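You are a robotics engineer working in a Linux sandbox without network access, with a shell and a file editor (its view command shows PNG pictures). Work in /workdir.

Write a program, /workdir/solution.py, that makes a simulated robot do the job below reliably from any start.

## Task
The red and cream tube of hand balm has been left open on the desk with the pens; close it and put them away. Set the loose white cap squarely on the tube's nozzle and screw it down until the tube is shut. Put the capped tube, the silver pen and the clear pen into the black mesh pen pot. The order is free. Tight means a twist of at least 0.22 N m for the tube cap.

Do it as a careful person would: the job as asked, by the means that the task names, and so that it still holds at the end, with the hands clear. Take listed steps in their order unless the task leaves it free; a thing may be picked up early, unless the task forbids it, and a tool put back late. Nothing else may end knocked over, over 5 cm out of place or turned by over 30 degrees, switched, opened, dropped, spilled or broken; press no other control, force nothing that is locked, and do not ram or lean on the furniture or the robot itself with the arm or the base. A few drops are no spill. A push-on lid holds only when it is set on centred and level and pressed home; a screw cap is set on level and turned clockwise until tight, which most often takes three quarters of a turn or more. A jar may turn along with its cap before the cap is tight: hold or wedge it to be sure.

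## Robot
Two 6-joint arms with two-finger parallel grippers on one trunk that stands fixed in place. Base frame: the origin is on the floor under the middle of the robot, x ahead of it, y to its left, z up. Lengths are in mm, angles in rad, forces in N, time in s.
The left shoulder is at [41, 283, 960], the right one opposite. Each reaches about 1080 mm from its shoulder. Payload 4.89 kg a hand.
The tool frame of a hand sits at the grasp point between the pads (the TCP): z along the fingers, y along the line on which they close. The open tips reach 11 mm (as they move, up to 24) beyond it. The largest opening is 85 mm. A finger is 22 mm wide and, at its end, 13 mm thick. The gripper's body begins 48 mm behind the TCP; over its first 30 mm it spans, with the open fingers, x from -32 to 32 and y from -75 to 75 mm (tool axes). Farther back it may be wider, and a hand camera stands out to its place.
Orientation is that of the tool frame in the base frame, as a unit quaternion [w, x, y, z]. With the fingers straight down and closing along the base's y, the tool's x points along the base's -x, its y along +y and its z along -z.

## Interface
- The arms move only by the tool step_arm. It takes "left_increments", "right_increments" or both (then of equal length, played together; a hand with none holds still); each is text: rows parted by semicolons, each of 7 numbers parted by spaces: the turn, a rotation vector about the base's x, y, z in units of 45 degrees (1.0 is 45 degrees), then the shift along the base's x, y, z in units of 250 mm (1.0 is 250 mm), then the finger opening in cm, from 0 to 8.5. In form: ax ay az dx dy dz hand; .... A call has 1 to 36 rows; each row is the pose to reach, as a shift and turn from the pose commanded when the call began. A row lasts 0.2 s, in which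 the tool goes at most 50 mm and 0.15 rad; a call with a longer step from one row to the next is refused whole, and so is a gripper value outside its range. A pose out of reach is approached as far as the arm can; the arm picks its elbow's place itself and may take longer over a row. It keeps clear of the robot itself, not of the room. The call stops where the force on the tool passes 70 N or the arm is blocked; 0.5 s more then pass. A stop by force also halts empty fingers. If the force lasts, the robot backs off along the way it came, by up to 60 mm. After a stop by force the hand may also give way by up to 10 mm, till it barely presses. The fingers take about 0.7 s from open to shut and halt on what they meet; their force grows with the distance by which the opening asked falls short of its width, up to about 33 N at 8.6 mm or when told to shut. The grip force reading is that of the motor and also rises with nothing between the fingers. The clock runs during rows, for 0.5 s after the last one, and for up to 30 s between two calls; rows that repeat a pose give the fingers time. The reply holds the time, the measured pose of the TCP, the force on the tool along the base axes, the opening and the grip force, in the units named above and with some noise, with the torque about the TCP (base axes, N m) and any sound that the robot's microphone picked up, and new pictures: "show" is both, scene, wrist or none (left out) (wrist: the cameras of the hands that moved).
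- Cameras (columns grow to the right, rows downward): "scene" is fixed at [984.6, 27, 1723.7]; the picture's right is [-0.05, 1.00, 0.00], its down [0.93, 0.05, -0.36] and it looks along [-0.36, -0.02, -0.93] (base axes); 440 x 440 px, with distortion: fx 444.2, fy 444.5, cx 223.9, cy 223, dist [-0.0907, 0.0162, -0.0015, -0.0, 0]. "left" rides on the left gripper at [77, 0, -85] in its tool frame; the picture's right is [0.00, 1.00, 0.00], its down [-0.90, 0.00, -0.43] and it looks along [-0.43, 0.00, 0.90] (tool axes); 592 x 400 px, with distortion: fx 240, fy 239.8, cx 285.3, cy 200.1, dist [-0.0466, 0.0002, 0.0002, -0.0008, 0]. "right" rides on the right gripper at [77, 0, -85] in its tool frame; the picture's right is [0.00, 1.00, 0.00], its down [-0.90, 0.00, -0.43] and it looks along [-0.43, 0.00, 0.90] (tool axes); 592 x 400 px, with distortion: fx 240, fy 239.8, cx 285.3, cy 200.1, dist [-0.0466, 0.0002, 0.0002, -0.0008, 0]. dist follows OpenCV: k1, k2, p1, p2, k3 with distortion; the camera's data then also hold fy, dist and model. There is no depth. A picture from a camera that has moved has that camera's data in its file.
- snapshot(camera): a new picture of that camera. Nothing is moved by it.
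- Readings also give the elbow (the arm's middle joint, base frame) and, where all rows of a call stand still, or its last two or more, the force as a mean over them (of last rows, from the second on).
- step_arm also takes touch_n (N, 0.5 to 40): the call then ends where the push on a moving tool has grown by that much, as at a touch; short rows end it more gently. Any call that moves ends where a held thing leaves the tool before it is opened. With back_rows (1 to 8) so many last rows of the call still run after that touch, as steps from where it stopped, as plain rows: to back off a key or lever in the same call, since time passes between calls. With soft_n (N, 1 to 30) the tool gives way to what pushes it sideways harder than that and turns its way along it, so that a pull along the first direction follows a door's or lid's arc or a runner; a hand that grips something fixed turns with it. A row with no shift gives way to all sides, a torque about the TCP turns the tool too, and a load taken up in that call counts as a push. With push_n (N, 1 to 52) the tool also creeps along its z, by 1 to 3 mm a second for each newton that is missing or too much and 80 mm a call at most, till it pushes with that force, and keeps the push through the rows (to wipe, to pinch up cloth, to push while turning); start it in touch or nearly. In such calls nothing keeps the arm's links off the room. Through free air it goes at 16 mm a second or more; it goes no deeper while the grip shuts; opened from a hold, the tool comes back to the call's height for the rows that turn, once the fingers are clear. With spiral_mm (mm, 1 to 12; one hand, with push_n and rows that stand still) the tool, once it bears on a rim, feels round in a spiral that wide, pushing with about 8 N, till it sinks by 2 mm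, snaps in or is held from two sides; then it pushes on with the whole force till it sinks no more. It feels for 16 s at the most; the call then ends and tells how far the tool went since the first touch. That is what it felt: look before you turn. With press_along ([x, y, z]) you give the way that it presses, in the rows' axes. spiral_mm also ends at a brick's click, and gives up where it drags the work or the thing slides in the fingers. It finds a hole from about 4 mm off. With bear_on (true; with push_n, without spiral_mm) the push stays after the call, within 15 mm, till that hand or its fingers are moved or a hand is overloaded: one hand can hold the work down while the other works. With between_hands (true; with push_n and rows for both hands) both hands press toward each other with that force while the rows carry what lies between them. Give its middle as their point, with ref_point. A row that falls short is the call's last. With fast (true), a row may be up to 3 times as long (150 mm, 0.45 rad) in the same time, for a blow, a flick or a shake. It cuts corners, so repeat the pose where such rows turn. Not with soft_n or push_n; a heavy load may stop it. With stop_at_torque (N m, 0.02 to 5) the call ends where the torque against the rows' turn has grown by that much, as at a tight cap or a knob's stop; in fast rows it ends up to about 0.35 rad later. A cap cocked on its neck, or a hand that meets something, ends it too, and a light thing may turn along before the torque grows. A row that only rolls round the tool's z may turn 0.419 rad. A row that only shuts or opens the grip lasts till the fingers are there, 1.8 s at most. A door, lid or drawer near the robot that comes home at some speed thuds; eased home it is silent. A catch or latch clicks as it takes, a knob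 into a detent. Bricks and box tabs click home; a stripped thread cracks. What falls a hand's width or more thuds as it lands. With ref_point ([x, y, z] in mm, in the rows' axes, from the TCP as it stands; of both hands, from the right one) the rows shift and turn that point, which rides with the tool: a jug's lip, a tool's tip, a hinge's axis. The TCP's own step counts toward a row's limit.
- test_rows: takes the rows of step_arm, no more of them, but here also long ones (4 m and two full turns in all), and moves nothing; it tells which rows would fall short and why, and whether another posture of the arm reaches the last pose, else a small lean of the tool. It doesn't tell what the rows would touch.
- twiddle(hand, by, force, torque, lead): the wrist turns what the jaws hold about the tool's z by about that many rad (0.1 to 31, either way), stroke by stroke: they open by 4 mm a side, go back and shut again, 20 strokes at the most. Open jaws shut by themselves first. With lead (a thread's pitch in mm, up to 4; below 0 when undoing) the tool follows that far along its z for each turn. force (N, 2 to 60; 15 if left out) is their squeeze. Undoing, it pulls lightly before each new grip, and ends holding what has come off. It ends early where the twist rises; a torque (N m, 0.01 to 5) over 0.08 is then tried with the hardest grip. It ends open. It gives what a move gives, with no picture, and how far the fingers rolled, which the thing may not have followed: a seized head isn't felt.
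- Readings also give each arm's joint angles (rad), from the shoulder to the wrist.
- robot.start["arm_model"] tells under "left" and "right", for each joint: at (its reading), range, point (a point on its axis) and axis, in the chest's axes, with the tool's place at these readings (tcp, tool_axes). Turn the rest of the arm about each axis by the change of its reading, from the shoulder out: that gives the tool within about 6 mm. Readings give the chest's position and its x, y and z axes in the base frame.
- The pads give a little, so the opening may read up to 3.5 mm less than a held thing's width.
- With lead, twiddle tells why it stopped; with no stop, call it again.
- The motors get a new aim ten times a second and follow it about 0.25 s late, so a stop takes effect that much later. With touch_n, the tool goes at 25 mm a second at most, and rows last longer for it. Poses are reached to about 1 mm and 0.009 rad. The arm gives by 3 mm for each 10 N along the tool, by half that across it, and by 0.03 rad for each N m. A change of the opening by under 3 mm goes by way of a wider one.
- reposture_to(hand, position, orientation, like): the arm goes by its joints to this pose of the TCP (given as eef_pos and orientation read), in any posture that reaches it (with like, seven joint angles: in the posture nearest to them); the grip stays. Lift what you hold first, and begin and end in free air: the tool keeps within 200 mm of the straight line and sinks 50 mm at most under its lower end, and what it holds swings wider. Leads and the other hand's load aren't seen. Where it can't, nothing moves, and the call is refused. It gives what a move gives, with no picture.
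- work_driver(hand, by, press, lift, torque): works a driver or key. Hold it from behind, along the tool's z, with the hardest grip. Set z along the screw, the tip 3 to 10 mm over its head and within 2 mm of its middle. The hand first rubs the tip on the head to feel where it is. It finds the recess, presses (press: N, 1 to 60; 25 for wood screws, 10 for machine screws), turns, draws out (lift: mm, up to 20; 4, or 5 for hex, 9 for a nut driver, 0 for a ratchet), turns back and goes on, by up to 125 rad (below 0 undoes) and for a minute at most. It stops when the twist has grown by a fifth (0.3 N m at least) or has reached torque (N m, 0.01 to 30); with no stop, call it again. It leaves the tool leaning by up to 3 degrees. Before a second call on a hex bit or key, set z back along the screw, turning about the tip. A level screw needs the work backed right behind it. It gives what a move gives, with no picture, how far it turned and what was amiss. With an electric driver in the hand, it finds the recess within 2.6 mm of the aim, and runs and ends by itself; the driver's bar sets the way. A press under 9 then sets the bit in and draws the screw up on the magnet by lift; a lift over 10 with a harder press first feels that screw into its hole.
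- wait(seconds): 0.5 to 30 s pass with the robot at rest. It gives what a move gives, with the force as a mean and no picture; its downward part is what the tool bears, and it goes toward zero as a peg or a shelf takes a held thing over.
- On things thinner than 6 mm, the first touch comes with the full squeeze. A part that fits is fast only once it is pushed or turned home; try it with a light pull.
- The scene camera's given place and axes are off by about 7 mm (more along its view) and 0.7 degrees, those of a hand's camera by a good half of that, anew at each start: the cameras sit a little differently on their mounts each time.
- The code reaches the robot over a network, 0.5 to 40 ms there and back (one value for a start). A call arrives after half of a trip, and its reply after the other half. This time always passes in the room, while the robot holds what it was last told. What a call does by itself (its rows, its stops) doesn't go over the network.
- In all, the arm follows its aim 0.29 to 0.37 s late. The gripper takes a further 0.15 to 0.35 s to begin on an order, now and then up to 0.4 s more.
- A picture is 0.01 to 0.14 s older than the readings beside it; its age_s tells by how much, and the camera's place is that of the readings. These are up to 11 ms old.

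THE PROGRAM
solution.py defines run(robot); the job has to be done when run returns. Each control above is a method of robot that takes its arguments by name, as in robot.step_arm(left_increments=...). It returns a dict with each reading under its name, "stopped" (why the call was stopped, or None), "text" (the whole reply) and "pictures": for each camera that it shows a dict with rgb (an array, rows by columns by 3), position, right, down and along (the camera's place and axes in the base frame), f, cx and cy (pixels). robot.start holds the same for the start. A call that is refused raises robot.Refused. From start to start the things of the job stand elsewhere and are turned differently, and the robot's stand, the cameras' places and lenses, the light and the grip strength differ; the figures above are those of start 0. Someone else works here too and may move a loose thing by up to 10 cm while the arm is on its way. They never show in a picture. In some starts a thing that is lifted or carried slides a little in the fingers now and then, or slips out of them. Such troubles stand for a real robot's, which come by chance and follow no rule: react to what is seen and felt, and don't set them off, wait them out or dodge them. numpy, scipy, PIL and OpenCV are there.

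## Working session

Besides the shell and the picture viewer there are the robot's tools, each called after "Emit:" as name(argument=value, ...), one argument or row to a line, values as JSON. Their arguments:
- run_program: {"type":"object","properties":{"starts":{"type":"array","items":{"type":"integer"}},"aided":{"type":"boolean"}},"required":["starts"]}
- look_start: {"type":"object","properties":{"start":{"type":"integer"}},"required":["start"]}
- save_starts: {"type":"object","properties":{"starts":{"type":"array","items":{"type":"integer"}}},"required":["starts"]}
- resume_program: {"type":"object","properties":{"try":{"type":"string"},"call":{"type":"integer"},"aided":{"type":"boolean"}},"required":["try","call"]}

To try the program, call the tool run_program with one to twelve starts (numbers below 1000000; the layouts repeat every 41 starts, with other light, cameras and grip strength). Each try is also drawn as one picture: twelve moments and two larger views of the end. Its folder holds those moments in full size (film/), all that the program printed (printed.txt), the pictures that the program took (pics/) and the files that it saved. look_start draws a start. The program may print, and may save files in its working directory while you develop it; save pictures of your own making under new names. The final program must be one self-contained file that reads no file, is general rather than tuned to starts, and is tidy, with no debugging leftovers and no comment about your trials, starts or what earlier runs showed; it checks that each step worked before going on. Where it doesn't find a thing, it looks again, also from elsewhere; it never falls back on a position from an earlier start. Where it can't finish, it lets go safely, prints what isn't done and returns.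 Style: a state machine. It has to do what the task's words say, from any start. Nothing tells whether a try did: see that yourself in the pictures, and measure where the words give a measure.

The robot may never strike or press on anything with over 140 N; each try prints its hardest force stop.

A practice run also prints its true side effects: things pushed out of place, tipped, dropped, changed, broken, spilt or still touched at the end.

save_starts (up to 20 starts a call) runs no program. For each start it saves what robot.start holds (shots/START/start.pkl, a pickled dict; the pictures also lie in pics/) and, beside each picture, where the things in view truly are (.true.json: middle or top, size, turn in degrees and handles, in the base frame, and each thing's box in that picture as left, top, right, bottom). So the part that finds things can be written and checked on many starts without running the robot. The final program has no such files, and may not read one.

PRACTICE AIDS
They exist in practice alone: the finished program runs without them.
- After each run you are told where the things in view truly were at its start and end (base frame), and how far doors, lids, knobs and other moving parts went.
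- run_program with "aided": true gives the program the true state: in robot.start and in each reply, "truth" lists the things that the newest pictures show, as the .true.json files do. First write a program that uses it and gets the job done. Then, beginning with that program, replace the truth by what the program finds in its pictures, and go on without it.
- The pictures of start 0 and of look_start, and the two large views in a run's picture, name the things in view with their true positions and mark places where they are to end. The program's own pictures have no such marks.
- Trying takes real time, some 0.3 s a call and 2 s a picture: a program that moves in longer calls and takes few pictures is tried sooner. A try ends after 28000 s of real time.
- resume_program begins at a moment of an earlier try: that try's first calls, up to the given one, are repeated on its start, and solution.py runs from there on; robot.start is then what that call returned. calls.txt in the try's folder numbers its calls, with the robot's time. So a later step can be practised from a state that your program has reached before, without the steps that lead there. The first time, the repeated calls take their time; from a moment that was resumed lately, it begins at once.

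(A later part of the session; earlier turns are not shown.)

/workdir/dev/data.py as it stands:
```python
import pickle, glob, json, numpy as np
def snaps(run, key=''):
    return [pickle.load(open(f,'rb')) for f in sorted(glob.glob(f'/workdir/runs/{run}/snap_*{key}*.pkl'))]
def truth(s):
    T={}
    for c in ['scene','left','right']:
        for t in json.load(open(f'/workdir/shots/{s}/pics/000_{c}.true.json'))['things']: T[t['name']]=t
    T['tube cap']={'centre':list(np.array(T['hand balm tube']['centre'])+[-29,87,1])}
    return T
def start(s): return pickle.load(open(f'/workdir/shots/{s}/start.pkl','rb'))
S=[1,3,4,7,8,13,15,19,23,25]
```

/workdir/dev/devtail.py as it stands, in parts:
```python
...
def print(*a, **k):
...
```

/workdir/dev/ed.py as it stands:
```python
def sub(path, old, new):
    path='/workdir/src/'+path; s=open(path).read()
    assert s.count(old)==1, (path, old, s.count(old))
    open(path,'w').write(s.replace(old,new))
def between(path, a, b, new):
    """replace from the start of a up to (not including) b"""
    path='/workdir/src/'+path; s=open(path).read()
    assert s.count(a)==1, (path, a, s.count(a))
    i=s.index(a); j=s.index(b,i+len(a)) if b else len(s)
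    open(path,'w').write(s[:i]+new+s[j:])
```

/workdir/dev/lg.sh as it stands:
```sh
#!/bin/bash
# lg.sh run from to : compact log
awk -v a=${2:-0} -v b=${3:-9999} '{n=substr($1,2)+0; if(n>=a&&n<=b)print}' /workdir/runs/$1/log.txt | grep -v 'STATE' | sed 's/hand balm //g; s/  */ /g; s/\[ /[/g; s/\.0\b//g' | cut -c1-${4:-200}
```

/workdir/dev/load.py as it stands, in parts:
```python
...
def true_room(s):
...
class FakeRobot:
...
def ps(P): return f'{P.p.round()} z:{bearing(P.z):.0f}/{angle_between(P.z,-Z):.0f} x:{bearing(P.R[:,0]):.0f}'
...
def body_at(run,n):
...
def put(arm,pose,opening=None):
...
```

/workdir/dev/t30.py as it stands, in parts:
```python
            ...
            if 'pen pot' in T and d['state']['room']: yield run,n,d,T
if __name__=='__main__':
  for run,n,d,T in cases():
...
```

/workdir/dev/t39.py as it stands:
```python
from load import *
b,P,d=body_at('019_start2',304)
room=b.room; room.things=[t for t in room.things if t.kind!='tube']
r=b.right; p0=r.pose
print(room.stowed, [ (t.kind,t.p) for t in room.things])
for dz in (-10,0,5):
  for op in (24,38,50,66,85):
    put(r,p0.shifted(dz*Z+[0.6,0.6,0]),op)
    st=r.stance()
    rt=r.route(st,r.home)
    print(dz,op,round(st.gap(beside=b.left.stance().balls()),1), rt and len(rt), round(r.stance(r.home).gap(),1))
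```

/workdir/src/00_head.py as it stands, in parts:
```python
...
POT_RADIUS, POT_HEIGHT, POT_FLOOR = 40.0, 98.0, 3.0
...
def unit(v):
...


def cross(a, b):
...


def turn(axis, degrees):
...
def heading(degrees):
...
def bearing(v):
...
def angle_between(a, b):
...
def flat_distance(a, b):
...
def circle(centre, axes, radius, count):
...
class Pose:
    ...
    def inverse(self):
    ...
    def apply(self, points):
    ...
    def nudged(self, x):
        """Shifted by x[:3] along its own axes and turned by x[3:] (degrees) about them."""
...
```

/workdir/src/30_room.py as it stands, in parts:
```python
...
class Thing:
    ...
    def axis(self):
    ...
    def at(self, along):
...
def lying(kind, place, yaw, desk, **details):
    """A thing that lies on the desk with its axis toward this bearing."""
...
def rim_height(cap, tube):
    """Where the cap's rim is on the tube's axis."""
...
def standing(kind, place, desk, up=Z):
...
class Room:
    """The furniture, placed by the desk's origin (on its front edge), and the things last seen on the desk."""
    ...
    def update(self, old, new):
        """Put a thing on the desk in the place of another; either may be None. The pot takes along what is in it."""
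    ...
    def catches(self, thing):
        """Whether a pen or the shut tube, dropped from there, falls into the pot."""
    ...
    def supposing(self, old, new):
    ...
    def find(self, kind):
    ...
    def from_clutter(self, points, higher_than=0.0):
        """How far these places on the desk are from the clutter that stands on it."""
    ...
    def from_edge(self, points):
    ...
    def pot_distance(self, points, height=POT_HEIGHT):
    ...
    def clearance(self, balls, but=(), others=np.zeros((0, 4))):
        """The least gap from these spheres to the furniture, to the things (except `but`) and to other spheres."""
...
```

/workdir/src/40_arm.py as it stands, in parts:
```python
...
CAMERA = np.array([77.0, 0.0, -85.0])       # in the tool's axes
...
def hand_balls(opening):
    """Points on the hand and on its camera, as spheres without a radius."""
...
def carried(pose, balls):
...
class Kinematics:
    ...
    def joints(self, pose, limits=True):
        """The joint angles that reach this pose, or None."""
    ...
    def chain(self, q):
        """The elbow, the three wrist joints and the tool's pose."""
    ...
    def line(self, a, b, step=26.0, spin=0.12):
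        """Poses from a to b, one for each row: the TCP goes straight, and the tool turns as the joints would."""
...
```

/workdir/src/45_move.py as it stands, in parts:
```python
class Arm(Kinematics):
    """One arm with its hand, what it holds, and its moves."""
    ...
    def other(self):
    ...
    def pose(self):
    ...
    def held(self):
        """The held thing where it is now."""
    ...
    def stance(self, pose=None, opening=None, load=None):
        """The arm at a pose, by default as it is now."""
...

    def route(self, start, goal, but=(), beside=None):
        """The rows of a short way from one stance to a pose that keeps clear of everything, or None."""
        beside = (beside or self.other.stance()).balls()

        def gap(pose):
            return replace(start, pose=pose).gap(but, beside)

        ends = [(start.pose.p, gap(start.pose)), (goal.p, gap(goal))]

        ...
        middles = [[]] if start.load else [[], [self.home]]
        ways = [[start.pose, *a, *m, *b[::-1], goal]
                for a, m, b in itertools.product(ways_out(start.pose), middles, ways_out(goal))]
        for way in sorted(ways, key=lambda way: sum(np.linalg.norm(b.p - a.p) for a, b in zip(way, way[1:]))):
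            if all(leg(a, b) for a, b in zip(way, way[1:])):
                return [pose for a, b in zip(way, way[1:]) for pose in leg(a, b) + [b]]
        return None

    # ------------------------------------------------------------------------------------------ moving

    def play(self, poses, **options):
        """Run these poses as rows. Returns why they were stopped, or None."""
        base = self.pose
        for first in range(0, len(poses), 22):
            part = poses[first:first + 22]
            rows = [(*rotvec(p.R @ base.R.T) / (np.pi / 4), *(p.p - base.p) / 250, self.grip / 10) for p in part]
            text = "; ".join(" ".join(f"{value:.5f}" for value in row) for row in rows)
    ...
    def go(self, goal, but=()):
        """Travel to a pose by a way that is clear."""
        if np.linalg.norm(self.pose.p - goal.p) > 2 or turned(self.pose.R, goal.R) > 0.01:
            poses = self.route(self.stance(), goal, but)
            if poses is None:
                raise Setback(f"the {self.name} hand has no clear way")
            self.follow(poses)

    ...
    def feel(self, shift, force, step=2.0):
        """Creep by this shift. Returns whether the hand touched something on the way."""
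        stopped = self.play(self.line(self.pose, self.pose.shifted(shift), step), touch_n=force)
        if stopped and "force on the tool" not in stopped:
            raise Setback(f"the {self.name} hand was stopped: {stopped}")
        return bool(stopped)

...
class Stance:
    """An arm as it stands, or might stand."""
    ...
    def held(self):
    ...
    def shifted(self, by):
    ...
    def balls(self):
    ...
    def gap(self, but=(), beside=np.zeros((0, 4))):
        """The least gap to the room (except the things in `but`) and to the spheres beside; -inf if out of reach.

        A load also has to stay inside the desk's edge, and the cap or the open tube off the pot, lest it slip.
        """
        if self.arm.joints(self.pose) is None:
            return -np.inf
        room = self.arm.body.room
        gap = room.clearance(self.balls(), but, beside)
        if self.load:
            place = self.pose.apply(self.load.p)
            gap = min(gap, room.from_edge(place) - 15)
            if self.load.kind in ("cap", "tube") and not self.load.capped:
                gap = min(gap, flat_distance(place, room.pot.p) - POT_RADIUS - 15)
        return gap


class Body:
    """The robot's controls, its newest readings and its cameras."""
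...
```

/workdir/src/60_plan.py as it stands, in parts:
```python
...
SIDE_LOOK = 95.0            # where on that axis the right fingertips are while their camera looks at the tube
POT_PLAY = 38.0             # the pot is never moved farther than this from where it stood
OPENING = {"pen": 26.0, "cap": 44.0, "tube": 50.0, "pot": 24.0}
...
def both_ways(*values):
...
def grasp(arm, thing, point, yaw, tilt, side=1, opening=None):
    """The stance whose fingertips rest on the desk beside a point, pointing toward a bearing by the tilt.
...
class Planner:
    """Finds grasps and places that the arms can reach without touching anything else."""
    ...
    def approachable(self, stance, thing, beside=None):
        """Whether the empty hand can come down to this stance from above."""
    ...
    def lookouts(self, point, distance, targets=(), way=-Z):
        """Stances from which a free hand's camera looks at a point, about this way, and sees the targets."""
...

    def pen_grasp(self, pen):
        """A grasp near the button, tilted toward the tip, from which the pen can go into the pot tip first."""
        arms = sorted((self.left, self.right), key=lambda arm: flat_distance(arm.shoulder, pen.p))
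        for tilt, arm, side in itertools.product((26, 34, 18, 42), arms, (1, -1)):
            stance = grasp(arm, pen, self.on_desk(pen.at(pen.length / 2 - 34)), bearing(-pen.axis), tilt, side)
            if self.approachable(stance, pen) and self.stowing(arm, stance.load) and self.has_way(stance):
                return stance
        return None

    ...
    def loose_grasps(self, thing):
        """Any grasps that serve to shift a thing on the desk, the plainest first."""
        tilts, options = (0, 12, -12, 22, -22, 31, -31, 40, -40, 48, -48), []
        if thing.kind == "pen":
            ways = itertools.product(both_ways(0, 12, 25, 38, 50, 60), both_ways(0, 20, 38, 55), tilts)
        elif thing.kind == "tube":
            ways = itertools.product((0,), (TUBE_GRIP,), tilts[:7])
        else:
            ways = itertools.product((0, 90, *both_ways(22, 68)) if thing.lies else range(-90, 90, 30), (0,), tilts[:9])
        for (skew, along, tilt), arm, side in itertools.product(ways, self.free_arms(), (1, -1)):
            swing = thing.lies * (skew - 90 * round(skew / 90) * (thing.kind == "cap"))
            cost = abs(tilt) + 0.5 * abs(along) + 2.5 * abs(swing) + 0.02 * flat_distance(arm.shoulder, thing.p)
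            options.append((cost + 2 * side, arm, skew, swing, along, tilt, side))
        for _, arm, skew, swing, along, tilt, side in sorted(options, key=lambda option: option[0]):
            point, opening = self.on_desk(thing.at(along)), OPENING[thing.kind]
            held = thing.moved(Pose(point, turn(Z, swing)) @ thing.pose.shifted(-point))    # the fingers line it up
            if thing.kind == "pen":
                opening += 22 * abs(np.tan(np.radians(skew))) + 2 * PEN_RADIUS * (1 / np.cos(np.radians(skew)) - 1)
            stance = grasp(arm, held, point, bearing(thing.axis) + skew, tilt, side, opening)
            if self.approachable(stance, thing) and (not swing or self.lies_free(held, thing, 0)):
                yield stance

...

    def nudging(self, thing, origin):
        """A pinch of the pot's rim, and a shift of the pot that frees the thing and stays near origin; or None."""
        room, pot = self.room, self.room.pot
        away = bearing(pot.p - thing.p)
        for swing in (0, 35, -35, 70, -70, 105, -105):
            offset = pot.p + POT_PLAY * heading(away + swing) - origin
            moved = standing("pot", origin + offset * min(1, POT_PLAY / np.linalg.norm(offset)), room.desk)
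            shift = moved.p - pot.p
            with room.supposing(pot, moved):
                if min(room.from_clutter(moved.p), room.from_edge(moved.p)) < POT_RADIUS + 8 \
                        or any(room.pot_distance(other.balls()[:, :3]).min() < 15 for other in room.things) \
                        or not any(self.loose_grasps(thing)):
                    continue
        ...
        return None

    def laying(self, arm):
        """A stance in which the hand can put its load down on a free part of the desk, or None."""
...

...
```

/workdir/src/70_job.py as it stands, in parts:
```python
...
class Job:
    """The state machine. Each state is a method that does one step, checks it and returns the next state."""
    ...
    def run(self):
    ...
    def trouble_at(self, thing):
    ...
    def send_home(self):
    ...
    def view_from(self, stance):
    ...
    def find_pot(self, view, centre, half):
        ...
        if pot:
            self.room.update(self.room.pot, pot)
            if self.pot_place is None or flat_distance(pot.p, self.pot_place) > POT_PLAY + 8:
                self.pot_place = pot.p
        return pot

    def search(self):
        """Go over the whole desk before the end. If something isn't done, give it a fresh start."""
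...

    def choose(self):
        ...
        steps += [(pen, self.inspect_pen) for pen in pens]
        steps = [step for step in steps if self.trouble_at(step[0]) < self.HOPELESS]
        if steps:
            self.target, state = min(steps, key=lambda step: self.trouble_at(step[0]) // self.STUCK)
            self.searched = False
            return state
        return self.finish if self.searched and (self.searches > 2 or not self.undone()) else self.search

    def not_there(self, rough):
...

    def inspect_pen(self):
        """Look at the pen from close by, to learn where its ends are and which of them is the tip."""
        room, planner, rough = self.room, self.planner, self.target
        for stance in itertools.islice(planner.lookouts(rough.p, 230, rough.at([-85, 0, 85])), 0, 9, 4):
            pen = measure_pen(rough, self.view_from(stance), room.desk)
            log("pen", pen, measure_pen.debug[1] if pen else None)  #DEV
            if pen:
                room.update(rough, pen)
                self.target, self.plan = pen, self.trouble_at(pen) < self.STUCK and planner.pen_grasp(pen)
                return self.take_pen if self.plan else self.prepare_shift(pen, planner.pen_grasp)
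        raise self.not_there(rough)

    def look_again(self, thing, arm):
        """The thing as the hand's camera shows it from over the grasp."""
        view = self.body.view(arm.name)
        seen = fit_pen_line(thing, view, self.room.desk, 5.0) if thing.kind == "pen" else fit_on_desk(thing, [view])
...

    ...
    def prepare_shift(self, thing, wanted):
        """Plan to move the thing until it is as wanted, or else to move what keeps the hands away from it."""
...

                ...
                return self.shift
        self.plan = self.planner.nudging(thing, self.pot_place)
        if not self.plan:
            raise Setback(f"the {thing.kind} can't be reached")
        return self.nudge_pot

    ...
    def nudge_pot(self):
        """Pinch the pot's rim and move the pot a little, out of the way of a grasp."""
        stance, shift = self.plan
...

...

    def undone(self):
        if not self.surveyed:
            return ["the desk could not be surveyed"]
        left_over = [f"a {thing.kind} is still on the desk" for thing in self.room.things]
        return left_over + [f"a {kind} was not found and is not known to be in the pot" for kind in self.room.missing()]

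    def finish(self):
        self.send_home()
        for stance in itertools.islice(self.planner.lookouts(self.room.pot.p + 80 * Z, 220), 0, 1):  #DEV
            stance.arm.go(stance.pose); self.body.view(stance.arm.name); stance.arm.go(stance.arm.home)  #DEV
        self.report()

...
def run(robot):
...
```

```bash
cd /workdir/dev; ./lg.sh 019_start66 0 260 150 | cut -c1-170 | sed -n '12,60p'; python3 rep.py 019_start66 0 130 | cut -c1-220
```

```text
[67 144s] grip 28.20
[68 146s] capping ([902.9 239.7 824.4] z -90/14 x -90) ([804.7 99.6 774.5] z -180/0 x -120) ([893. 100. 837.6] z -98/75 x -98) ([884.4 39.5 943.6] z 8
[72 155s] again <cap [804.7 99.6 760.1] ax 0/0 s 1.00> <cap [805. 100.4 760.1] ax 0/0 s 1.00>
[78 164s] touch [-1. 0.8 0.6]
[80 167s] grip 24.00
[86 177s] tube in hand <tube [-14.9 -0.1 17.5] ax 0/84 s 0.91> ([-16. 0.2 18.4] z -0/96 x -90) 0.89
[90 183s] cap in hand <cap [-0.2 -0.1 17.9] ax 165/180 s 1.00> ([0.5 -0.1 16.9] z 172/1 x -120) 0.94
[92 186s] pre 56.75 tube:[892, 88, 816]t21 tube cap:[889, 65, 877]t21
[93 189s] set True 49.50 tube:[892, 88, 816]t22 tube cap:[889, 67, 869]t22 [0.4, 1.2, 1.3]
[95 216s] call twiddle the twist at the wrist rose to the torque asked for []
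[95 216s] twiddle the twist at the wrist rose to the torque asked for 5.85 4 28.20 tube:[892, 89, 815]t22 tube cap:[890, 69, 865]t22
[99 221s] tube in hand <tube [-16. 0.2 18.4] ax -0/84 s 0.89> ([-16.6 -0.5 19.2] z -0/97 x -90) 0.91
[99 221s] rim 46.04 0.89 [-0.4 1.7 53.5]
[103 230s] grip 24.10
[108 240s] grip 15.90
[110 252s] call twiddle the twist at the wrist rose to the torque asked for []
[110 252s] twiddle the twist at the wrist rose to the torque asked for 0.02 2 15.90 tube:[892, 93, 833]t23 tube cap:[891, 73, 882]t23
[114 258s] grip 24.00
[117 266s] stow right ([894.2 -91.1 880.8] z 18/12 x -70) 103.00
[121 269s] pot <pot [916.7 -82.2 752.6] ax 0/0 s 0.99> <pot [918.6 -100.3 752.6] ax 0/0 s 0.20> [0.39, 0, 0.07]
[121 269s] stow right ([896.4 -117.9 880.8] z 18/12 x -70) 103.00
[125 271s] pot <pot [918.9 -109. 752.6] ax 0/0 s 0.86> <pot [918.8 -109.8 752.6] ax 0/0 s 0.98> [1, 0, 0.99]
[127 279s] lowered [-0.8 0.9 0.4]
[131 287s] seen <pot [919. -109.9 752.6] ax 0/0 s 1.00> <pen [1011.8 114. 757.1] ax 100/90 s 0.45 L153> <pen [1039.9 -42.8 757.1] ax 36/90 s 0.45 L153
[134 296s] pen <pen [1011.8 125.9 757.1] ax -80/90 s 1.00 L160> -0.5226965
[134 296s] shift left ([1003. 178.5 777.8] z -80/40 x 100) ([916.8 151.5 777.8] z -105/40 x 75)
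[136 307s] again <pen [1011.8 125.9 757.1] ax -80/90 s 1.00 L160> <pen [1011.3 125.8 757.1] ax -81/90 s 1.00 L160>
[142 315s] touch [0.3 0.1 0.8]
[145 320s] grip 10.40
[155 339s] seen <pot [919. -109.8 752.6] ax 0/0 s 0.99> <pen [898.4 90. 757.1] ax 76/90 s 0.45 L153> <pen [1039.9 -42.8 757.1] ax 36/90 s 0.45 L153> [
[157 347s] pen <pen [902.6 98. 757.1] ax -105/90 s 1.00 L161> -0.36407065
[157 347s] take right ([888. 43. 778.7] z 75/26 x 75)
[161 359s] again <pen [902.6 98. 757.1] ax -105/90 s 1.00 L161> <pen [907.4 96.7 757.1] ax -106/90 s 0.00 L161>
[161 359s] PRINT Setback: the pen is no longer where it was.
[167 370s] seen <pot [919. -109.9 752.6] ax 0/0 s 1.00> <pen [821.6 92.7 757.1] ax 120/90 s 0.45 L153> <pen [1039.9 -42.8 757.1] ax 36/90 s 0.45 L153>
[169 378s] pen <pen [818.4 102.1 757.1] ax -60/90 s 1.00 L159> -0.6825615
[169 378s] shift left ([818.4 102.1 776.3] z -0/0 x 120) ([828. 100. 776.3] z 0/0 x 105)
[171 383s] again <pen [818.4 102.1 757.1] ax -60/90 s 1.00 L159> <pen [818.4 102.1 757.1] ax -60/90 s 1.00 L159>
[177 392s] touch [-0.1 0.4 0.7]
[181 397s] grip 10.80
[190 415s] seen <pot [919.1 -110. 752.6] ax 0/0 s 1.00> <pen [830. 89.5 757.1] ax 104/90 s 0.45 L153> <pen [1039.9 -42.8 757.1] ax 36/90 s 0.45 L153> 
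[192 423s] pen <pen [827.3 99.4 757.1] ax -75/90 s 1.00 L159> -0.5114033
[192 423s] take right ([841.7 45.4 778.7] z 105/26 x 105)
[196 435s] again <pen [827.3 99.4 757.1] ax -75/90 s 1.00 L159> <pen [827.8 99.5 757.1] ax -75/90 s 1.00 L159>
[200 441s] touch [-1.4 -0.3 0.5]
[204 447s] grip 10.30
[205 449s] stow right ([931.8 -110.2 894.6] z -0/53 x 180) 110.00
[210 455s] pot <pot [919.1 -110. 752.6] ax 0/0 s 1.00> <pot [918.9 -109.5 752.6] ax 0/0 s 0.97> [1, 0, 0.95]
[212 463s] lowered [-1. -0.8 0.1]
1 s tube@[899  93 759]y-1t82; pot@[916 -81 802]y-161t0; silver@[1043  -40  758]y-142t0; clear@[1012  131  758]y-80t0
5 l cap@[870 180 760]y-90t0
55 l cap@[805 101 760]y-90t0
72 r tube in left err[-2.1 -0.2 -1.5] tilt 83/83
85 r tube in left err[-2.3  0.3 -0.4] tilt 21/21; cap in right err[-0.7  0.4 -0.2] tilt 20/21
86 l tube in left err[-2.3  0.3 -0.4] tilt 21/21; cap in right err[-0.7  0.4 -0.2] tilt 20/21
89 l tube in left err[-1.2  0.1 -1.4] tilt 21/21; cap in right err[-0.8  0.5  0. ] tilt 21/21
90 r tube in left err[-1.2  0.1 -1.4] tilt 21/21; cap in right err[-1.2  0.5 -0.9] tilt 20/21
94 l tube in left err[-0.5 -0.1 -1.7] tilt 22/21; cap in right err[-1.1  0.3  0.6] tilt 22/21
98 l tube in left err[-1.4  0.1 -2.2] tilt 22/21; cap@[890  69 865]y-54t22
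99 r tube in left err[-1.4  0.1 -2.2] tilt 22/21
109 l tube in left err[-1.2  1.9  0.3] tilt 22/22; tube in right err[0.7 2.4 1.3] tilt 22/22; cap@[891  73 882]y32t22
119 s tube in right err[-0.5  1.1  0.5] tilt 10/12; pot@[ 918 -109  802]y-161t0; cap@[899 -89 962]y56t10
120 l tube in right err[-0.5  1.1  0.5] tilt 10/12
121 r tube in right err[-0.5  1.1  0.5] tilt 10/12
123 s tube in right err[-0.3  1.4  0.4] tilt 10/12; cap@[ 900 -115  962]y56t10
124 l tube in right err[-0.3  1.4  0.4] tilt 10/12
125 r tube in right err[-1.3  1.1  0.4] tilt 10/12
```

```bash
cd /workdir/dev; python3 - <<'E'
from ed import *
between('45_move.py','    def route(self, start, goal','    # ------------------------------------------------------------------------------------------ moving','''    def route(self, start, goal, but=(), beside=None, detours=0):
        """The rows of a short way from one stance to a pose that keeps clear of everything, or None.

        It tries a few plain ways to leave either end, and so many detours that are drawn by lot.
        """
        beside, lot = (beside or self.other.stance()).balls(), np.random.default_rng(0)

        def gap(pose):
            return replace(start, pose=pose).gap(but, beside)

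        ends = [(start.pose.p, np.nan_to_num(gap(start.pose), neginf=0)), (goal.p, gap(goal))]

        def clear(pose):
            return gap(pose) >= min(self.MARGIN, *(g - 1.5 + 0.15 * np.linalg.norm(pose.p - p) for p, g in ends))

        def ways_out(pose):
            inward = unit((self.shoulder - pose.p) * [1, 1, 0])
            up, back, off = map(pose.shifted, (45 * Z, -70 * pose.z, 200 * Z + 130 * inward))
            further = [pose.shifted(by) for by in (110 * Z, -150 * pose.z, 110 * Z + 70 * inward)]
            further += [up.nudged(lot.normal(0, [45, 45, 45, 12, 12, 12])) for _ in range(detours)]
            ways = [[up], [back], [off], [up, off], *([p] for p in further)]
            return [[]] + [way for way in ways if min(map(gap, way)) > self.MARGIN / 2]

        @functools.lru_cache(None)
        def leg(a, b):
            poses = self.line(a, b)
            return poses if all(map(clear, poses[len(poses) // 2:] + poses[:len(poses) // 2])) else None

        if ends[1][1] < 0:
            return None
        if leg(start.pose, goal):
            return leg(start.pose, goal)
        middles = [[]] if start.load else [[], [self.home]]
        ways = [[start.pose, *a, *m, *b[::-1], goal]
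                for a, m, b in itertools.product(ways_out(start.pose), middles, ways_out(goal))]
        for way in sorted(ways, key=lambda way: sum(np.linalg.norm(b.p - a.p) for a, b in zip(way, way[1:]))):
            legs = list(zip(way, way[1:]))
            if all(leg(a, b) for a, b in [legs[0], legs[-1], *legs[1:-1]]):
                return [pose for a, b in legs for pose in leg(a, b) + [b]]
        return None

''')
sub('45_move.py','''            poses = self.route(self.stance(), goal, but)
''','''            poses = self.route(self.stance(), goal, but) or self.route(self.stance(), goal, but, detours=70)
''')
E
sed -i 's/rt=r.route(st,r.home)/t=time.time(); rt=r.route(st,r.home) or r.route(st,r.home,detours=70); print(round(time.time()-t,2),end=" ")/' t39.py; python3 t39.py
cat > t41.py <<'E'
from load import *
b,P,d=body_at('019_start66',205+3)
room=b.room; b.right.load=None
for a in (b.left,b.right): put(a,a.home,85)
pen=lying('pen',[1043,-40],-142,room.desk,length=147); room.things=[pen]
pot=room.pot; print(room.origin,pot.p)
for x in range(-100,41,20):
    row=''
    for y in range(-100,141,20):
        with room.supposing(pot,standing('pot',np.array([916+x,-81+y]),room.desk)):
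            g=next(P.loose_grasps(pen),None)
        row+=' .' if not g else ' '+g.arm.name[0]
    print(f'{x:5d}',row,flush=True)
E
time python3 t41.py
```

```text
[] [('pen', array([999.57, -31.99, 757.81])), ('pen', array([931.67, -66.31, 757.81]))]
0.25 -10 24 23.2 26 334.8
0.24 -10 38 23.2 26 333.6
0.23 -10 50 23.2 26 333.4
0.24 -10 66 23.2 26 334.3
0.18 -10 85 23.2 24 336.5
2.34 0 24 30.4 26 334.8
2.07 0 38 30.4 26 333.6
1.61 0 50 29.6 23 333.4
1.99 0 66 27.7 23 334.3
2.03 0 85 27.0 23 336.5
0.15 5 24 34.0 24 334.8
0.17 5 38 31.8 25 333.6
2.07 5 50 29.6 23 333.4
2.06 5 66 27.7 23 334.3
2.09 5 85 27.6 23 336.5
[753.   -50.   752.55] [ 919.05 -109.98  752.55]
 -100  r r r r r r r r r r r r r
  -80  r r r r r r r r r r r r r
  -60  r r r r r r r r r r r r r
  -40  r r r r r r r r r r r r r
  -20  r r r r r . . . r r r r r
    0  r r . . . . . . r r r r r
   20  r r . . . . . . . r r r r
   40  r . . . . . . . . r r r r
real	1m40.820s
user	1m39.752s
sys	0m0.212s
```

```bash
cd /workdir/dev; python3 - <<'E'
from ed import *
between('60_plan.py','    def nudging(self, thing, origin):','    def laying(self, arm):','''    def nudging(self, home, distances, things):
        """A pinch of the pot's rim, and a shift of the pot that leaves these things in reach; or None.

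        The pot is to end at one of these distances from its home, at the first if possible.
        """
        room, pot, pinches = self.room, self.room.pot, []
        for tilt, side, arm, yaw, across in itertools.product((0, 15, 30), (1, -1), (self.left, self.right),
                                                              range(0, 360, 20), (90, -90)):
            rim = pot.at(POT_HEIGHT - 22) + (POT_RADIUS - 1) * heading(yaw + across)
            pinches += filter(lambda pinch: self.approachable(pinch, pot), [grasp(arm, pot, rim, yaw, tilt, side)])
        loose = np.vstack([thing.balls() for thing in room.things] + [np.zeros((1, 4))])
        rings = [circle(home, np.eye(3), distance, 16) for distance in distances]
        for place in itertools.chain(*(sorted(ring, key=lambda p: flat_distance(p, pot.p)) for ring in rings)):
            way, moved = np.linspace(pot.p, place, 9), standing("pot", place, room.desk)
            gaps = np.minimum.reduce([(cdist(way[:, :2], loose[:, :2]) - loose[:, 3]).min(1),
                                      room.from_clutter(way), room.from_edge(way)]) - POT_RADIUS
            if gaps.min() < min(gaps[0], 8) or gaps[-1] < 8 or flat_distance(place, pot.p) < 10:
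                continue
            with room.supposing(pot, moved):
                fit = (pinch for pinch in pinches if self.approachable(pinch.shifted(place - pot.p), moved))
                fit = list(itertools.islice(fit, 5))
                if not fit or not all(any(self.loose_grasps(thing)) for thing in things):
                    continue
            for pinch in filter(self.has_way, fit):
                return pinch, place - pot.p
        return None

''')
sub('60_plan.py','''    def pen_grasp(self, pen):''','''    def pen_lookouts(self, pen):
        return self.lookouts(pen.p, 230, pen.at([-85, 0, 85]))

    def pen_in_view(self, pen):
        return any(self.pen_lookouts(pen))

    def pen_in_reach(self, pen):
        return self.pen_in_view(pen) and self.pen_grasp(pen)

    def pen_grasp(self, pen):''')
sub('60_plan.py','POT_PLAY = 38.0             # the pot is never moved farther than this from where it stood','POT_PLAY = 38.0             # the pot is never left farther than this from where it stood')
sub('60_plan.py','''        tilts, options = (0, 12, -12, 22, -22, 31, -31, 40, -40, 48, -48), []''','''        tilts, options = both_ways(0, 12, 22, 31, 40, 48, 56), []''')
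between('70_job.py','    def inspect_pen(self):','    def look_again(','''    def inspect_pen(self):
        """Look at the pen from close by, to learn where its ends are and which of them is the tip."""
        room, planner, rough = self.room, self.planner, self.target
        if not planner.pen_in_view(rough):
            return self.prepare_shift(rough, planner.pen_in_view)
        for stance in itertools.islice(planner.pen_lookouts(rough), 0, 9, 4):
            pen = measure_pen(rough, self.view_from(stance), room.desk)
            log("pen", pen, measure_pen.debug[1] if pen else None)  #DEV
            if pen:
                room.update(rough, pen)
                self.target, self.plan = pen, self.trouble_at(pen) < self.STUCK and planner.pen_grasp(pen)
                return self.take_pen if self.plan else self.prepare_shift(pen, planner.pen_in_reach)
        raise self.not_there(rough)

''')
sub('70_job.py','''        self.plan = self.planner.nudging(thing, self.pot_place)
        if not self.plan:
            raise''','''        blocked = not any(self.planner.loose_grasps(thing))
        self.plan = blocked and self.planner.nudging(self.pot_place, (POT_PLAY, 70, 100), [thing])
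        if not self.plan:
            self.troubles += [thing] * self.HOPELESS
            raise''')
sub('70_job.py','''            self.room.update(self.room.pot, pot)
            if self.pot_place is None or flat_distance(pot.p, self.pot_place) > POT_PLAY + 8:
                self.pot_place = pot.p
''','''            known = self.room.pot
            if not known or flat_distance(pot.p, known.p) > 20 and self.astray(pot):    # someone else has moved it
                self.pot_place = pot.p
            self.room.update(known, pot)
''')
sub('70_job.py','''    def search(self):''','''    def astray(self, pot):
        return flat_distance(pot.p, self.pot_place) > POT_PLAY + 6

    def search(self):''')
sub('70_job.py','''        steps = [step for step in steps if self.trouble_at(step[0]) < self.HOPELESS]
        if steps:''','''        steps = [step for step in steps if self.trouble_at(step[0]) < self.HOPELESS]
        if self.astray(room.pot) and self.trouble_at(room.pot) < self.HOPELESS:
            self.plan = self.planner.nudging(self.pot_place, (10, 30), [thing for thing, _ in steps])
            if self.plan:
                self.target = room.pot
                return self.nudge_pot
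        if steps:''')
sub('70_job.py','''"""Pinch the pot's rim and move the pot a little, out of the way of a grasp."""''','''"""Pinch the pot's rim and move the pot out of the way of a grasp, or back to its place."""''')
between('70_job.py','    def undone(self):','    def finish(self):','''    def undone(self):
        if not self.surveyed:
            return ["the desk could not be surveyed"]
        room, stowed = self.room, [thing.kind for thing in self.room.stowed]
        faults = {"the tube is not shut": not any(thing.capped for thing in room.things + room.stowed),
                  "the tube is not in the pot": room.find("tube") or "tube" not in stowed,
                  "not both pens are in the pot": room.find("pen") or stowed.count("pen") < 2,
                  "the pot is not back in its place": room.pot and self.astray(room.pot)}
        return [fault for fault, applies in faults.items() if applies]

''')
E
cat > fake.py <<'E'
# kinematic stand-in for the simulator: tests the state machine's logic with ideal sight
import sys; ARG=sys.argv[1:]
from load import *
import io, traceback
LOG=[]
def _f(a):
    if isinstance(a,Thing): return f"<{a.kind}{'+' if a.capped else ''} {a.p[:2].round()} {bearing(a.axis):.0f}/{angle_between(a.axis,Z):.0f}>"
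    if isinstance(a,Pose): return '('+ps(a)+')'
    return str(a)
def log(*a): LOG.append(' '.join(map(_f,a)))
def print(*a,**k): LOG.append('PRINT '+' '.join(map(str,a)))
import builtins
true_of=truth
def truth(b): return ''
class W: pass
class DV:
    def __init__(s): s.pose=Pose(np.zeros(3),np.eye(3))
    def hide(s,*a,**k): pass
def free_spot(th):
    r=W.room; b=th.balls(); o=np.vstack([t.balls() for t in r.things]+[np.zeros((1,4))])
    return min((r.from_clutter(b[:,:3],5)-b[:,3]).min(),(r.from_edge(b)-8).min(),(r.pot_distance(b[:,:3])-b[:,3]).min(),(cdist(b[:,:2],o[:,:2])-b[:,3:]-o[:,3]).min()+2)>0
def land(th,sd,syaw,tumble=False):
    for k in range(400):
        p=th.p+W.rng.normal(0,sd+0.3*k,3); yaw=(bearing(th.axis) if th.lies or not sd else W.rng.uniform(0,360))+W.rng.normal(0,syaw+.2*k)
        if th.kind=='cap':
            m=W.rng.choice(3,p=[.5,.35,.15]) if tumble else (1 if th.lies else 0 if th.upright else 2)
            n=standing('cap',p,W.room.desk) if m==0 else lying('cap',p,yaw,W.room.desk) if m==1 else standing('cap',p,W.room.desk,-Z)
        else: n=lying(th.kind,p,yaw,W.room.desk,length=th.length,capped=th.capped)
        if free_spot(n): break
    W.room.things.append(n); return n
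def drop(arm,slip):
    l=W.held.pop(arm.name); th=l.moved(arm.pose@l.pose); th.capped=th.kind=='tube' and W.capped
    if any(o.kind==th.kind for o in W.held.values()): return
    if th.kind=='pot': W.room.update(W.room.pot,standing('pot',th.p,W.room.desk)); return
    if W.room.catches(th): W.room.stowed.append(th); return
    h=min((th.p[2]-W.room.desk)/100,1.5)
    n=land(th,(25 if th.kind=='cap' else 15)*h,25*h,True) if slip else land(th,0,0)
    if slip: log('   SLIP',n)
def someone():
    r=W.room; c=r.things+[r.pot]*(not any(l.kind=='pot' for l in W.held.values()))
    if not c: return
    th=c[W.rng.integers(len(c))]
    for k in range(100):
        d=heading(W.rng.uniform(0,360))*W.rng.uniform(25,100 if th.kind!='pot' else 60)
        n=th.moved(Pose(th.p+d,turn(Z,W.rng.uniform(-50,50))@th.pose.R))
        if min(flat_distance(n.p,s) for s in ([60,420,0],[60,-420,0]))>1050 or min(flat_distance(n.p,a.pose.p) for a in (W.body.left,W.body.right))<60: continue
        if th.kind=='pot':
            if min(r.from_clutter(n.p),r.from_edge(n.p))>50 and all(flat_distance(t.balls()[:,:3],n.p).min()>65 for t in r.things): r.update(th,n); break
        else:
            r.things.remove(th); ok=free_spot(n) and r.from_edge(n.p)>40; r.things.append(n if ok else th)
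            if ok: break
    log('   SOMEONE',th,n)
def play(self,poses,**o):
    W.calls+=1
    if W.calls>6000: raise RuntimeError('too many calls')
    l=W.held.get(self.name); dist=np.linalg.norm(poses[-1].p-self.pose.p)
    slip_at=W.rng.integers(len(poses)) if l and l.kind!='pot' and dist>30 and 'touch_n' not in o and len(W.held)+0<3 and W.rng.random()<W.slip else -1
    if dist>100 and W.moves and W.rng.random()<0.05: W.moves-=1; someone()
    if not l: put(self,self.pose,self.grip)
    for k,p in enumerate(poses):
        if self.joints(p,limits=False)[2]<0.01: return 'out of reach'
        going=p.p[2]<self.pose.p[2]
        put(self,p)
        if k==slip_at: drop(self,True); put(self,p,0); return 'the held thing left the tool'
        if 'touch_n' in o and going:
            low=carried(p,hand_balls(round(self.opening)))[:,2].min()
            if low<W.room.desk or l and l.kind=='pot': return 'force on the tool'
            if l and l.kind=='cap' and 'left' in W.held and self.name=='right' and flat_distance(p.p,self.other.pose.p)<90 and rim_height(self.held,self.other.held)<49.8: return 'force on the tool'
            if l and (l.moved(p@l.pose).balls()@[0,0,1,-1]).min()<W.room.desk-2: return 'force on the tool'
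        if dist>30 and k%2==0 and 'touch_n' not in o:
            st=Stance(self,p,self.opening,None); near=[t for t in W.room.things+W.room.stowed+[W.room.pot] if (t.kind!='pot' and cdist([p.p],t.balls()[:,:3]).min()<45) or t.kind=='pot' and (l and l.kind=='pot' or self.opening==24 and not l)]
            g=W.room.clearance(st.balls(),near)
            if g<-3: W.hits+=1; log('   HIT',round(g),self.name,p)
    return None
def fingers(self,opening):
    self.grip=opening; l=W.held.get(self.name); tip=self.pose.apply([0,0,14])
    if opening>0:
        if l: drop(self,False)
        put(self,self.pose,opening); return
    o=W.held.get(self.other.name); c=[(cdist([tip],t.balls()[:,:3]).min(),t) for t in W.room.things]+[(abs(flat_distance(tip,W.room.pot.p)-39)+max(0,abs(tip[2]-W.room.desk-80)-15),W.room.pot)]
    if o and np.linalg.norm(tip-self.other.pose.p)<100:
        th=o.moved(self.other.pose@o.pose); w=24 if self.name=='right' else 16
    else:
        d,th=min(c,key=lambda x:x[0])
        if d>13: put(self,self.pose,0); return
        w={'pen':10,'cap':24,'tube':28,'pot':5}[th.kind]
        if th.kind!='pot':
            W.room.things.remove(th)
            if th.kind=='pen':
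                ax=cross(self.pose.R[:,1],Z); ax=ax*np.sign(ax@th.axis); s=(tip-th.p)@th.axis
                th=lying('pen',tip-s*unit(ax),bearing(ax),W.room.desk,length=th.length)
    W.held[self.name]=th.moved(self.pose.inverse()@th.pose); put(self,self.pose,w)
def call(self,control,**k):
    if control=='twiddle':
        if W.held.get('right') and W.held['right'].kind=='cap': W.capped=True
        W.held.pop('right',None); put(self.right,self.right.pose,36); return {'stopped':'torque asked'}
    return {}
Arm.play,Arm.fingers,Body.call,Body.view=play,fingers,call,lambda s,c:(lambda v:(setattr(v,'pose',Pose(getattr(s,c).pose.apply(CAMERA),np.eye(3))) if c!='scene' else 0,v)[1])(DV())
def nearest(th,d,kind=None):
    c=[t for t in W.room.things+[W.room.pot] if t.kind==th.kind and flat_distance(t.p,th.p)<d and (not t.lies or t.kind=='cap' or abs(t.axis@th.axis)>.97)]
    return min(c,key=lambda t:flat_distance(t.p,th.p),default=None)
def fit_on_desk(th,views):
    t=nearest(th,12)
    return replace(th,score=0) if not t else replace(th.moved(Pose(t.p,th.pose.R)) if th.kind!='tube' else t,score=1)
def fit_pen_line(th,*a):
    t=nearest(th,30); return replace(th,score=1. if t and abs((t.p-th.p)@th.pose.R[:,0])<6 else 0)
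def measure_pen(th,*a):
    t=nearest(th,40); return t and replace(t,score=1.)
measure_pen.debug=[0,0]
def fit_cap(th,*a):
    t=nearest(th,15); return replace(t,score=1.) if t else replace(th,score=0)
def face_cap(c,v): return c
face_cap.debug=[]
def fit_outline(th,*a,**k): return replace(th,score=1.)
def measure_rim(*a,**k): return 45.5
def spot_pot(*a): return replace(W.room.pot)
def spot_things(v,room,*a):
    if room.things: return []
    return [lying('pen',t.at(W.rng.normal(0,7)),bearing(t.axis)%180,room.desk,length=153,score=.45) if t.kind=='pen' else replace(t,score=1.) for t in W.room.things]
def survey(self):
    self.room=self.body.room=Room(W.room.origin); self.planner=Planner(self.body); self.surveyed=True; self.send_home(); return self.look
Job.survey=survey
def trial(seed,slip=None,moves=None):
    LOG.clear(); W.rng=np.random.default_rng(seed); s=seed%30
    W.room=true_room(s); W.held={}; W.capped=False; W.calls=W.hits=0; p0=W.room.pot.p
    W.slip=[0,.1,.25][seed//30%3] if slip is None else slip; W.moves=[3,2,1][seed//30%3] if moves is None else moves
    job=Job(FakeRobot(start(s))); W.body=job.body; t=time.time()
    try: job.run()
    except Exception: LOG.append(traceback.format_exc())
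    ok=len(W.room.stowed)==3 and W.capped and not W.held
    sb=[l[15:] for l in LOG if l.startswith('PRINT Setb') and 'left the tool' not in l]
    open(f'/tmp/fake_{seed}.txt','w').write('\n'.join(l for l in LOG if not l.startswith(('STATE','again','touch','grip','pot ','pre ','set ','twid','tube in','cap in','lowered'))))
    builtins.print(seed,'ok  ' if ok else 'FAIL',f'{time.time()-t:.0f}s calls {W.calls} slips {sum("SLIP" in l for l in LOG)} hits {W.hits} nudges {sum(l.startswith("nudge") for l in LOG)} shifts {sum(l.startswith("shift") for l in LOG)} pot {flat_distance(W.room.pot.p,job.pot_place):.0f}',{k[:34]:sb.count(k) for k in sb},'' if 'Done' in LOG[-1] else LOG[-1][-150:],flush=True)
if __name__=='__main__':
    for seed in (range(*map(int,ARG[0].split(':'))) if ':' in ARG[0] else map(int,ARG)): trial(seed)
E
time python3 fake.py 0 25; cat /tmp/fake_0.txt | cut -c1-200
```

```text
Traceback (most recent call last):
  File "/workdir/dev/fake.py", line 128, in trial
    try: job.run()
         ~~~~~~~^^
  File "/workdir/src/70_job.py", line 22, in run
    log("STATE", state.__name__)  #DEV
    ^^^
NameError: name 'log' is not definedTraceback (most recent call last):
  File "/workdir/dev/fake.py", line 135, in <module>
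    for seed in (range(*map(int,ARG[0].split(':'))) if ':' in ARG[0] else map(int,ARG)): trial(seed)
                                                                                         ~~~~~^^^^^^
  File "/workdir/dev/fake.py", line 133, in trial
    builtins.print(seed,'ok  ' if ok else 'FAIL',f'{time.time()-t:.0f}s calls {W.calls} slips {sum("SLIP" in l for l in LOG)} hits {W.hits} nudges {sum(l.startswith("nudge") for l in LOG)} shifts {sum(l.startswith("shift") for l in LOG)} pot {flat_distance(W.room.pot.p,job.pot_place):.0f}',{k[:34]:sb.count(k) for k in sb},'' if 'Done' in LOG[-1] else LOG[-1][-150:],flush=True)
                                                                                                                                                                                                                                                   ~~~~~~~~~~~~~^^^^^^^^^^^^^^^^^^^^^^^^^^^^
  File "/workdir/src/00_head.py", line 86, in flat_distance
    return np.linalg.norm((np.asarray(a) - b)[..., :2], axis=-1)
                           ~~~~~~~~~~~~~~^~~
TypeError: unsupported operand type(s) for -: 'float' and 'NoneType'

real	0m1.528s
user	0m1.419s
sys	0m0.206s
```

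```bash
cd /workdir/dev; sed -i "s|^from load import \*|exec(open('/workdir/dev/load.py').read())|" fake.py; sed -i 's/^def trial(seed,slip=None,moves=None):/def true_room(s,tr=true_room):\n    global truth\n    k,truth=truth,true_of\n    try: return tr(s)\n    finally: truth=k\ndef trial(seed,slip=None,moves=None):/' fake.py; time python3 fake.py 0 25; cat /tmp/fake_0.txt | cut -c1-200
```

```text
0 ok   14s calls 94 slips 0 hits 0 nudges 0 shifts 2 pot 0 {} 
25 ok   43s calls 101 slips 0 hits 0 nudges 1 shifts 2 pot 38 {} 
seen <pot [ 724. -132.] 0/0> <tube [799. 143.] -91/82> <cap [770. 230.] 0/0> <pen [831.  32.] 145/90> <pen [932.  60.] 109/90> []
cap <cap [770. 230.] 0/0> <cap [770. 230.] 0/0> [] 
shift left ([770. 230. 774.] z:-0/0 x:90) ([725. 200. 774.] z:0/0 x:90)
seen <pot [ 724. -132.] 0/0> <tube [799. 143.] -91/82> <pen [826.  36.] 145/90> <pen [935.  51.] 109/90> <cap [725. 200.] 0/0> []
cap <cap [725. 200.] 0/0> <cap [725. 200.] 0/0> [] 
capping ([847. 292. 823.] z:-50/14 x:-50) ([725. 200. 774.] z:-180/0 x:-120) ([790.  50. 838.] z:-107/90 x:-107) ([781.  21. 956.] z:73/6 x:163)
stow right ([ 701. -140.  880.] z:20/12 x:110) 103.0
seen <pot [ 724. -132.] 0/0> <pen [828.  34.] 145/90> <pen [934.  52.] 109/90> []
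pen <pen [827.  35.] -35/90> 0
shift left ([827.  35. 776.] z:-0/0 x:145) ([825.  25. 776.] z:0/0 x:120)
seen <pot [ 724. -132.] 0/0> <pen [929.  69.] 109/90> <pen [821.  33.] 120/90> []
pen <pen [825.  25.] -60/90> 0
take right ([850. -18. 779.] z:120/26 x:120)
stow right ([ 735. -128.  883.] z:20/53 x:-160) 110.0
seen <pot [ 724. -132.] 0/0> <pen [928.  71.] 109/90> []
pen <pen [932.  59.] 109/90> 0
take left ([914. 112. 779.] z:-71/26 x:-71)
stow left ([ 709. -105.  893.] z:15/59 x:-144) 110.0
seen <pot [ 724. -132.] 0/0> []
seen <pot [ 724. -132.] 0/0> []
PRINT Done: the shut tube and both pens are in the pot.
real	0m58.248s
user	0m57.600s
sys	0m0.232s
```

```bash
cd /workdir/dev; export OMP_NUM_THREADS=1 OPENBLAS_NUM_THREADS=1; (python3 fake.py 0:90:2 > /tmp/mc_a.txt 2>&1 &) ; (python3 fake.py 1:90:2 > /tmp/mc_b.txt 2>&1 &) ; sleep 570; cat /tmp/mc_a.txt /tmp/mc_b.txt | sort -n | cut -c1-260
```

```text
0 ok   15s calls 94 slips 0 hits 0 nudges 0 shifts 2 pot 0 {} 
1 ok   17s calls 93 slips 0 hits 2 nudges 0 shifts 2 pot 50 {} 
2 ok   30s calls 107 slips 0 hits 0 nudges 0 shifts 3 pot 83 {} 
3 ok   31s calls 94 slips 0 hits 0 nudges 0 shifts 2 pot 0 {} 
4 ok   19s calls 95 slips 0 hits 0 nudges 0 shifts 2 pot 0 {} 
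5 ok   22s calls 99 slips 0 hits 2 nudges 0 shifts 2 pot 0 {'a close look shows no pen where on': 1} 
6 ok   18s calls 94 slips 0 hits 0 nudges 0 shifts 2 pot 0 {} 
7 ok   19s calls 93 slips 0 hits 0 nudges 0 shifts 2 pot 0 {} 
8 ok   33s calls 93 slips 0 hits 0 nudges 0 shifts 2 pot 0 {} 
9 ok   27s calls 107 slips 0 hits 0 nudges 0 shifts 3 pot 27 {} 
10 ok   34s calls 106 slips 0 hits 0 nudges 0 shifts 3 pot 0 {} 
11 ok   15s calls 93 slips 0 hits 0 nudges 0 shifts 2 pot 108 {} 
12 ok   18s calls 95 slips 0 hits 0 nudges 0 shifts 2 pot 0 {} 
13 ok   29s calls 94 slips 0 hits 0 nudges 0 shifts 2 pot 14 {} 
14 ok   27s calls 94 slips 0 hits 0 nudges 0 shifts 2 pot 0 {} 
15 ok   8s calls 68 slips 0 hits 3 nudges 0 shifts 0 pot 66 {} 
16 ok   34s calls 93 slips 0 hits 0 nudges 0 shifts 2 pot 0 {} 
17 ok   20s calls 97 slips 0 hits 0 nudges 0 shifts 2 pot 28 {'a close look shows no cap where on': 1} 
18 ok   26s calls 95 slips 0 hits 1 nudges 0 shifts 2 pot 0 {} 
19 ok   68s calls 136 slips 0 hits 0 nudges 0 shifts 4 pot 0 {'the cap is no longer where it was.': 1} 
20 ok   19s calls 94 slips 0 hits 0 nudges 0 shifts 2 pot 0 {} 
21 FAIL 192s calls 1434 slips 0 hits 0 nudges 0 shifts 29 pot 0 {'the left hand was stopped: out of ': 46} PRINT Not done: the tube is not in the pot.
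22 FAIL 200s calls 1422 slips 0 hits 0 nudges 0 shifts 28 pot 0 {'the left hand was stopped: out of ': 46} PRINT Not done: the tube is not in the pot.
23 ok   43s calls 104 slips 0 hits 0 nudges 1 shifts 2 pot 65 {} 
24 ok   61s calls 107 slips 0 hits 0 nudges 0 shifts 3 pot 0 {} 
25 ok   43s calls 101 slips 0 hits 0 nudges 1 shifts 2 pot 38 {} 
26 ok   33s calls 95 slips 0 hits 0 nudges 0 shifts 2 pot 59 {} 
```

```bash
cd /workdir/dev; head -14 /tmp/fake_21.txt | cut -c1-220; echo; head -9 /tmp/fake_22.txt | cut -c1-220; for s in 1 5 15 18; do grep -B3 HIT /tmp/fake_$s.txt | cut -c1-200; echo; done
```

```text
seen <pot [808. -42.] 0/0> <tube [849.  93.] -91/82> <cap [820. 180.] 0/0> <pen [982.  14.] 49/90> <pen [937. 198.] 86/90> []
cap <cap [820. 180.] 0/0> <cap [820. 180.] 0/0> [] 
shift left ([820. 180. 774.] z:-0/0 x:90) ([775. 125. 774.] z:0/0 x:90)
seen <pot [808. -42.] 0/0> <tube [849.  93.] -91/82> <pen [967.  -3.] 49/90> <pen [937. 197.] 86/90> <cap [775. 125.] 0/0> []
cap <cap [775. 125.] 0/0> <cap [775. 125.] 0/0> [] 
capping ([817. 292. 823.] z:-50/14 x:-50) ([775. 125. 774.] z:-180/0 x:-120) ([840. 150. 838.] z:-107/80 x:-107) ([825. 102. 949.] z:73/16 x:163)
   SOMEONE <pot [808. -42.] 0/0> <pot [757. -33.] 0/0>
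PRINT Setback: the left hand was stopped: out of reach.
seen <pot [757. -33.] 0/0> <pen [977.   8.] 49/90> <pen [936. 191.] 86/90> <tube+ [830. 140.] -180/82> []
   SOMEONE <pen [975.   6.] 49/90> <pen [927. -21.] 81/90>
PRINT Setback: the left hand was stopped: out of reach.
seen <pot [757. -33.] 0/0> <pen [937. 198.] 86/90> <pen [926. -26.] 81/90> <tube+ [830. 140.] -180/82> []
   SOMEONE <pen [927. -21.] 81/90> <pen [968.   8.] 119/90>
PRINT Setback: the left hand was stopped: out of reach.

seen <pot [770.  10.] 0/0> <tube [849.  93.] -91/82> <cap [820. 180.] 0/0> <pen [995. -17.] 105/90> <pen [1009.   78.] 175/90> []
cap <cap [820. 180.] 0/0> <cap [820. 180.] 0/0> [] 
shift left ([820. 180. 774.] z:-0/0 x:90) ([750. 175. 774.] z:0/0 x:90)
seen <pot [770.  10.] 0/0> <tube [849.  93.] -91/82> <pen [999. -32.] 105/90> <pen [994.  79.] 175/90> <cap [750. 175.] 0/0> []
cap <cap [750. 175.] 0/0> <cap [750. 175.] 0/0> [] 
capping ([777. 342. 823.] z:-50/14 x:-50) ([750. 175. 774.] z:-180/0 x:-120) ([840. 150. 838.] z:-107/80 x:-107) ([825. 102. 949.] z:73/16 x:163)
PRINT Setback: the left hand was stopped: out of reach.
seen <pot [770.  10.] 0/0> <pen [1000.  -36.] 105/90> <pen [1021.   77.] 175/90> <tube+ [830. 140.] -180/82> []
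PRINT Setback: the left hand was stopped: out of reach.
seen <pot [793. -30.] 0/0> <tube [799.  93.] -91/82> <pen [884. -92.] 109/90> <pen [917. 130.] 89/90> <cap [750. 175.] 0/0> []
cap <cap [750. 175.] 0/0> <cap [750. 175.] 0/0> [] 
capping ([727. 342. 823.] z:-50/14 x:-50) ([750. 175. 774.] z:-180/0 x:-120) ([790. 150. 858.] z:-107/90 x:-107) ([781. 121. 976.] z:73/6 x:163)
   HIT -7 left ([806. 203. 858.] z:-107/90 x:0)
   HIT -7 left ([806. 203. 858.] z:-107/90 x:0)

seen <pot [747. -43.] 0/0> <tube [799.  93.] -91/82> <pen [ 871. -111.] 75/90> <pen [940.  48.] 130/90> <cap [750. 175.] 0/0> []
cap <cap [750. 175.] 0/0> <cap [750. 175.] 0/0> [] 
capping ([727. 342. 823.] z:-50/14 x:-50) ([750. 175. 774.] z:-180/0 x:-120) ([790. 150. 858.] z:-107/90 x:-107) ([781. 121. 976.] z:73/6 x:163)
   HIT -7 left ([806. 203. 858.] z:-107/90 x:0)
   HIT -7 left ([806. 203. 858.] z:-107/90 x:0)

seen <pot [690. -49.] 0/0> <tube [799.  43.] -91/82> <cap [770. 130.] 0/0> <pen [868. -47.] 78/90> <pen [925.  31.] 90/90> []
cap <cap [770. 130.] 0/0> <cap [770. 130.] 0/0> [] 
capping ([727. 292. 823.] z:-50/14 x:-50) ([770. 130. 774.] z:-180/0 x:-120) ([790. 100. 858.] z:-107/90 x:-107) ([781.  71. 976.] z:73/6 x:163)
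   HIT -14 left ([806. 153. 858.] z:-107/90 x:0)
   HIT -14 left ([806. 153. 858.] z:-107/90 x:0)
   SOMEONE <pot [690. -49.] 0/0> <pot [724. -61.] 0/0>
   HIT -7 left ([787. 163. 871.] z:-111/88 x:-175)

pen <pen [925.  50.] -90/90> 0
take right ([925.   0. 779.] z:90/26 x:90)
   SOMEONE <pot [ 851. -143.] 0/0> <pot [ 885. -105.] 0/0>
   HIT -5 right ([925.   0. 788.] z:90/26 x:90)
```

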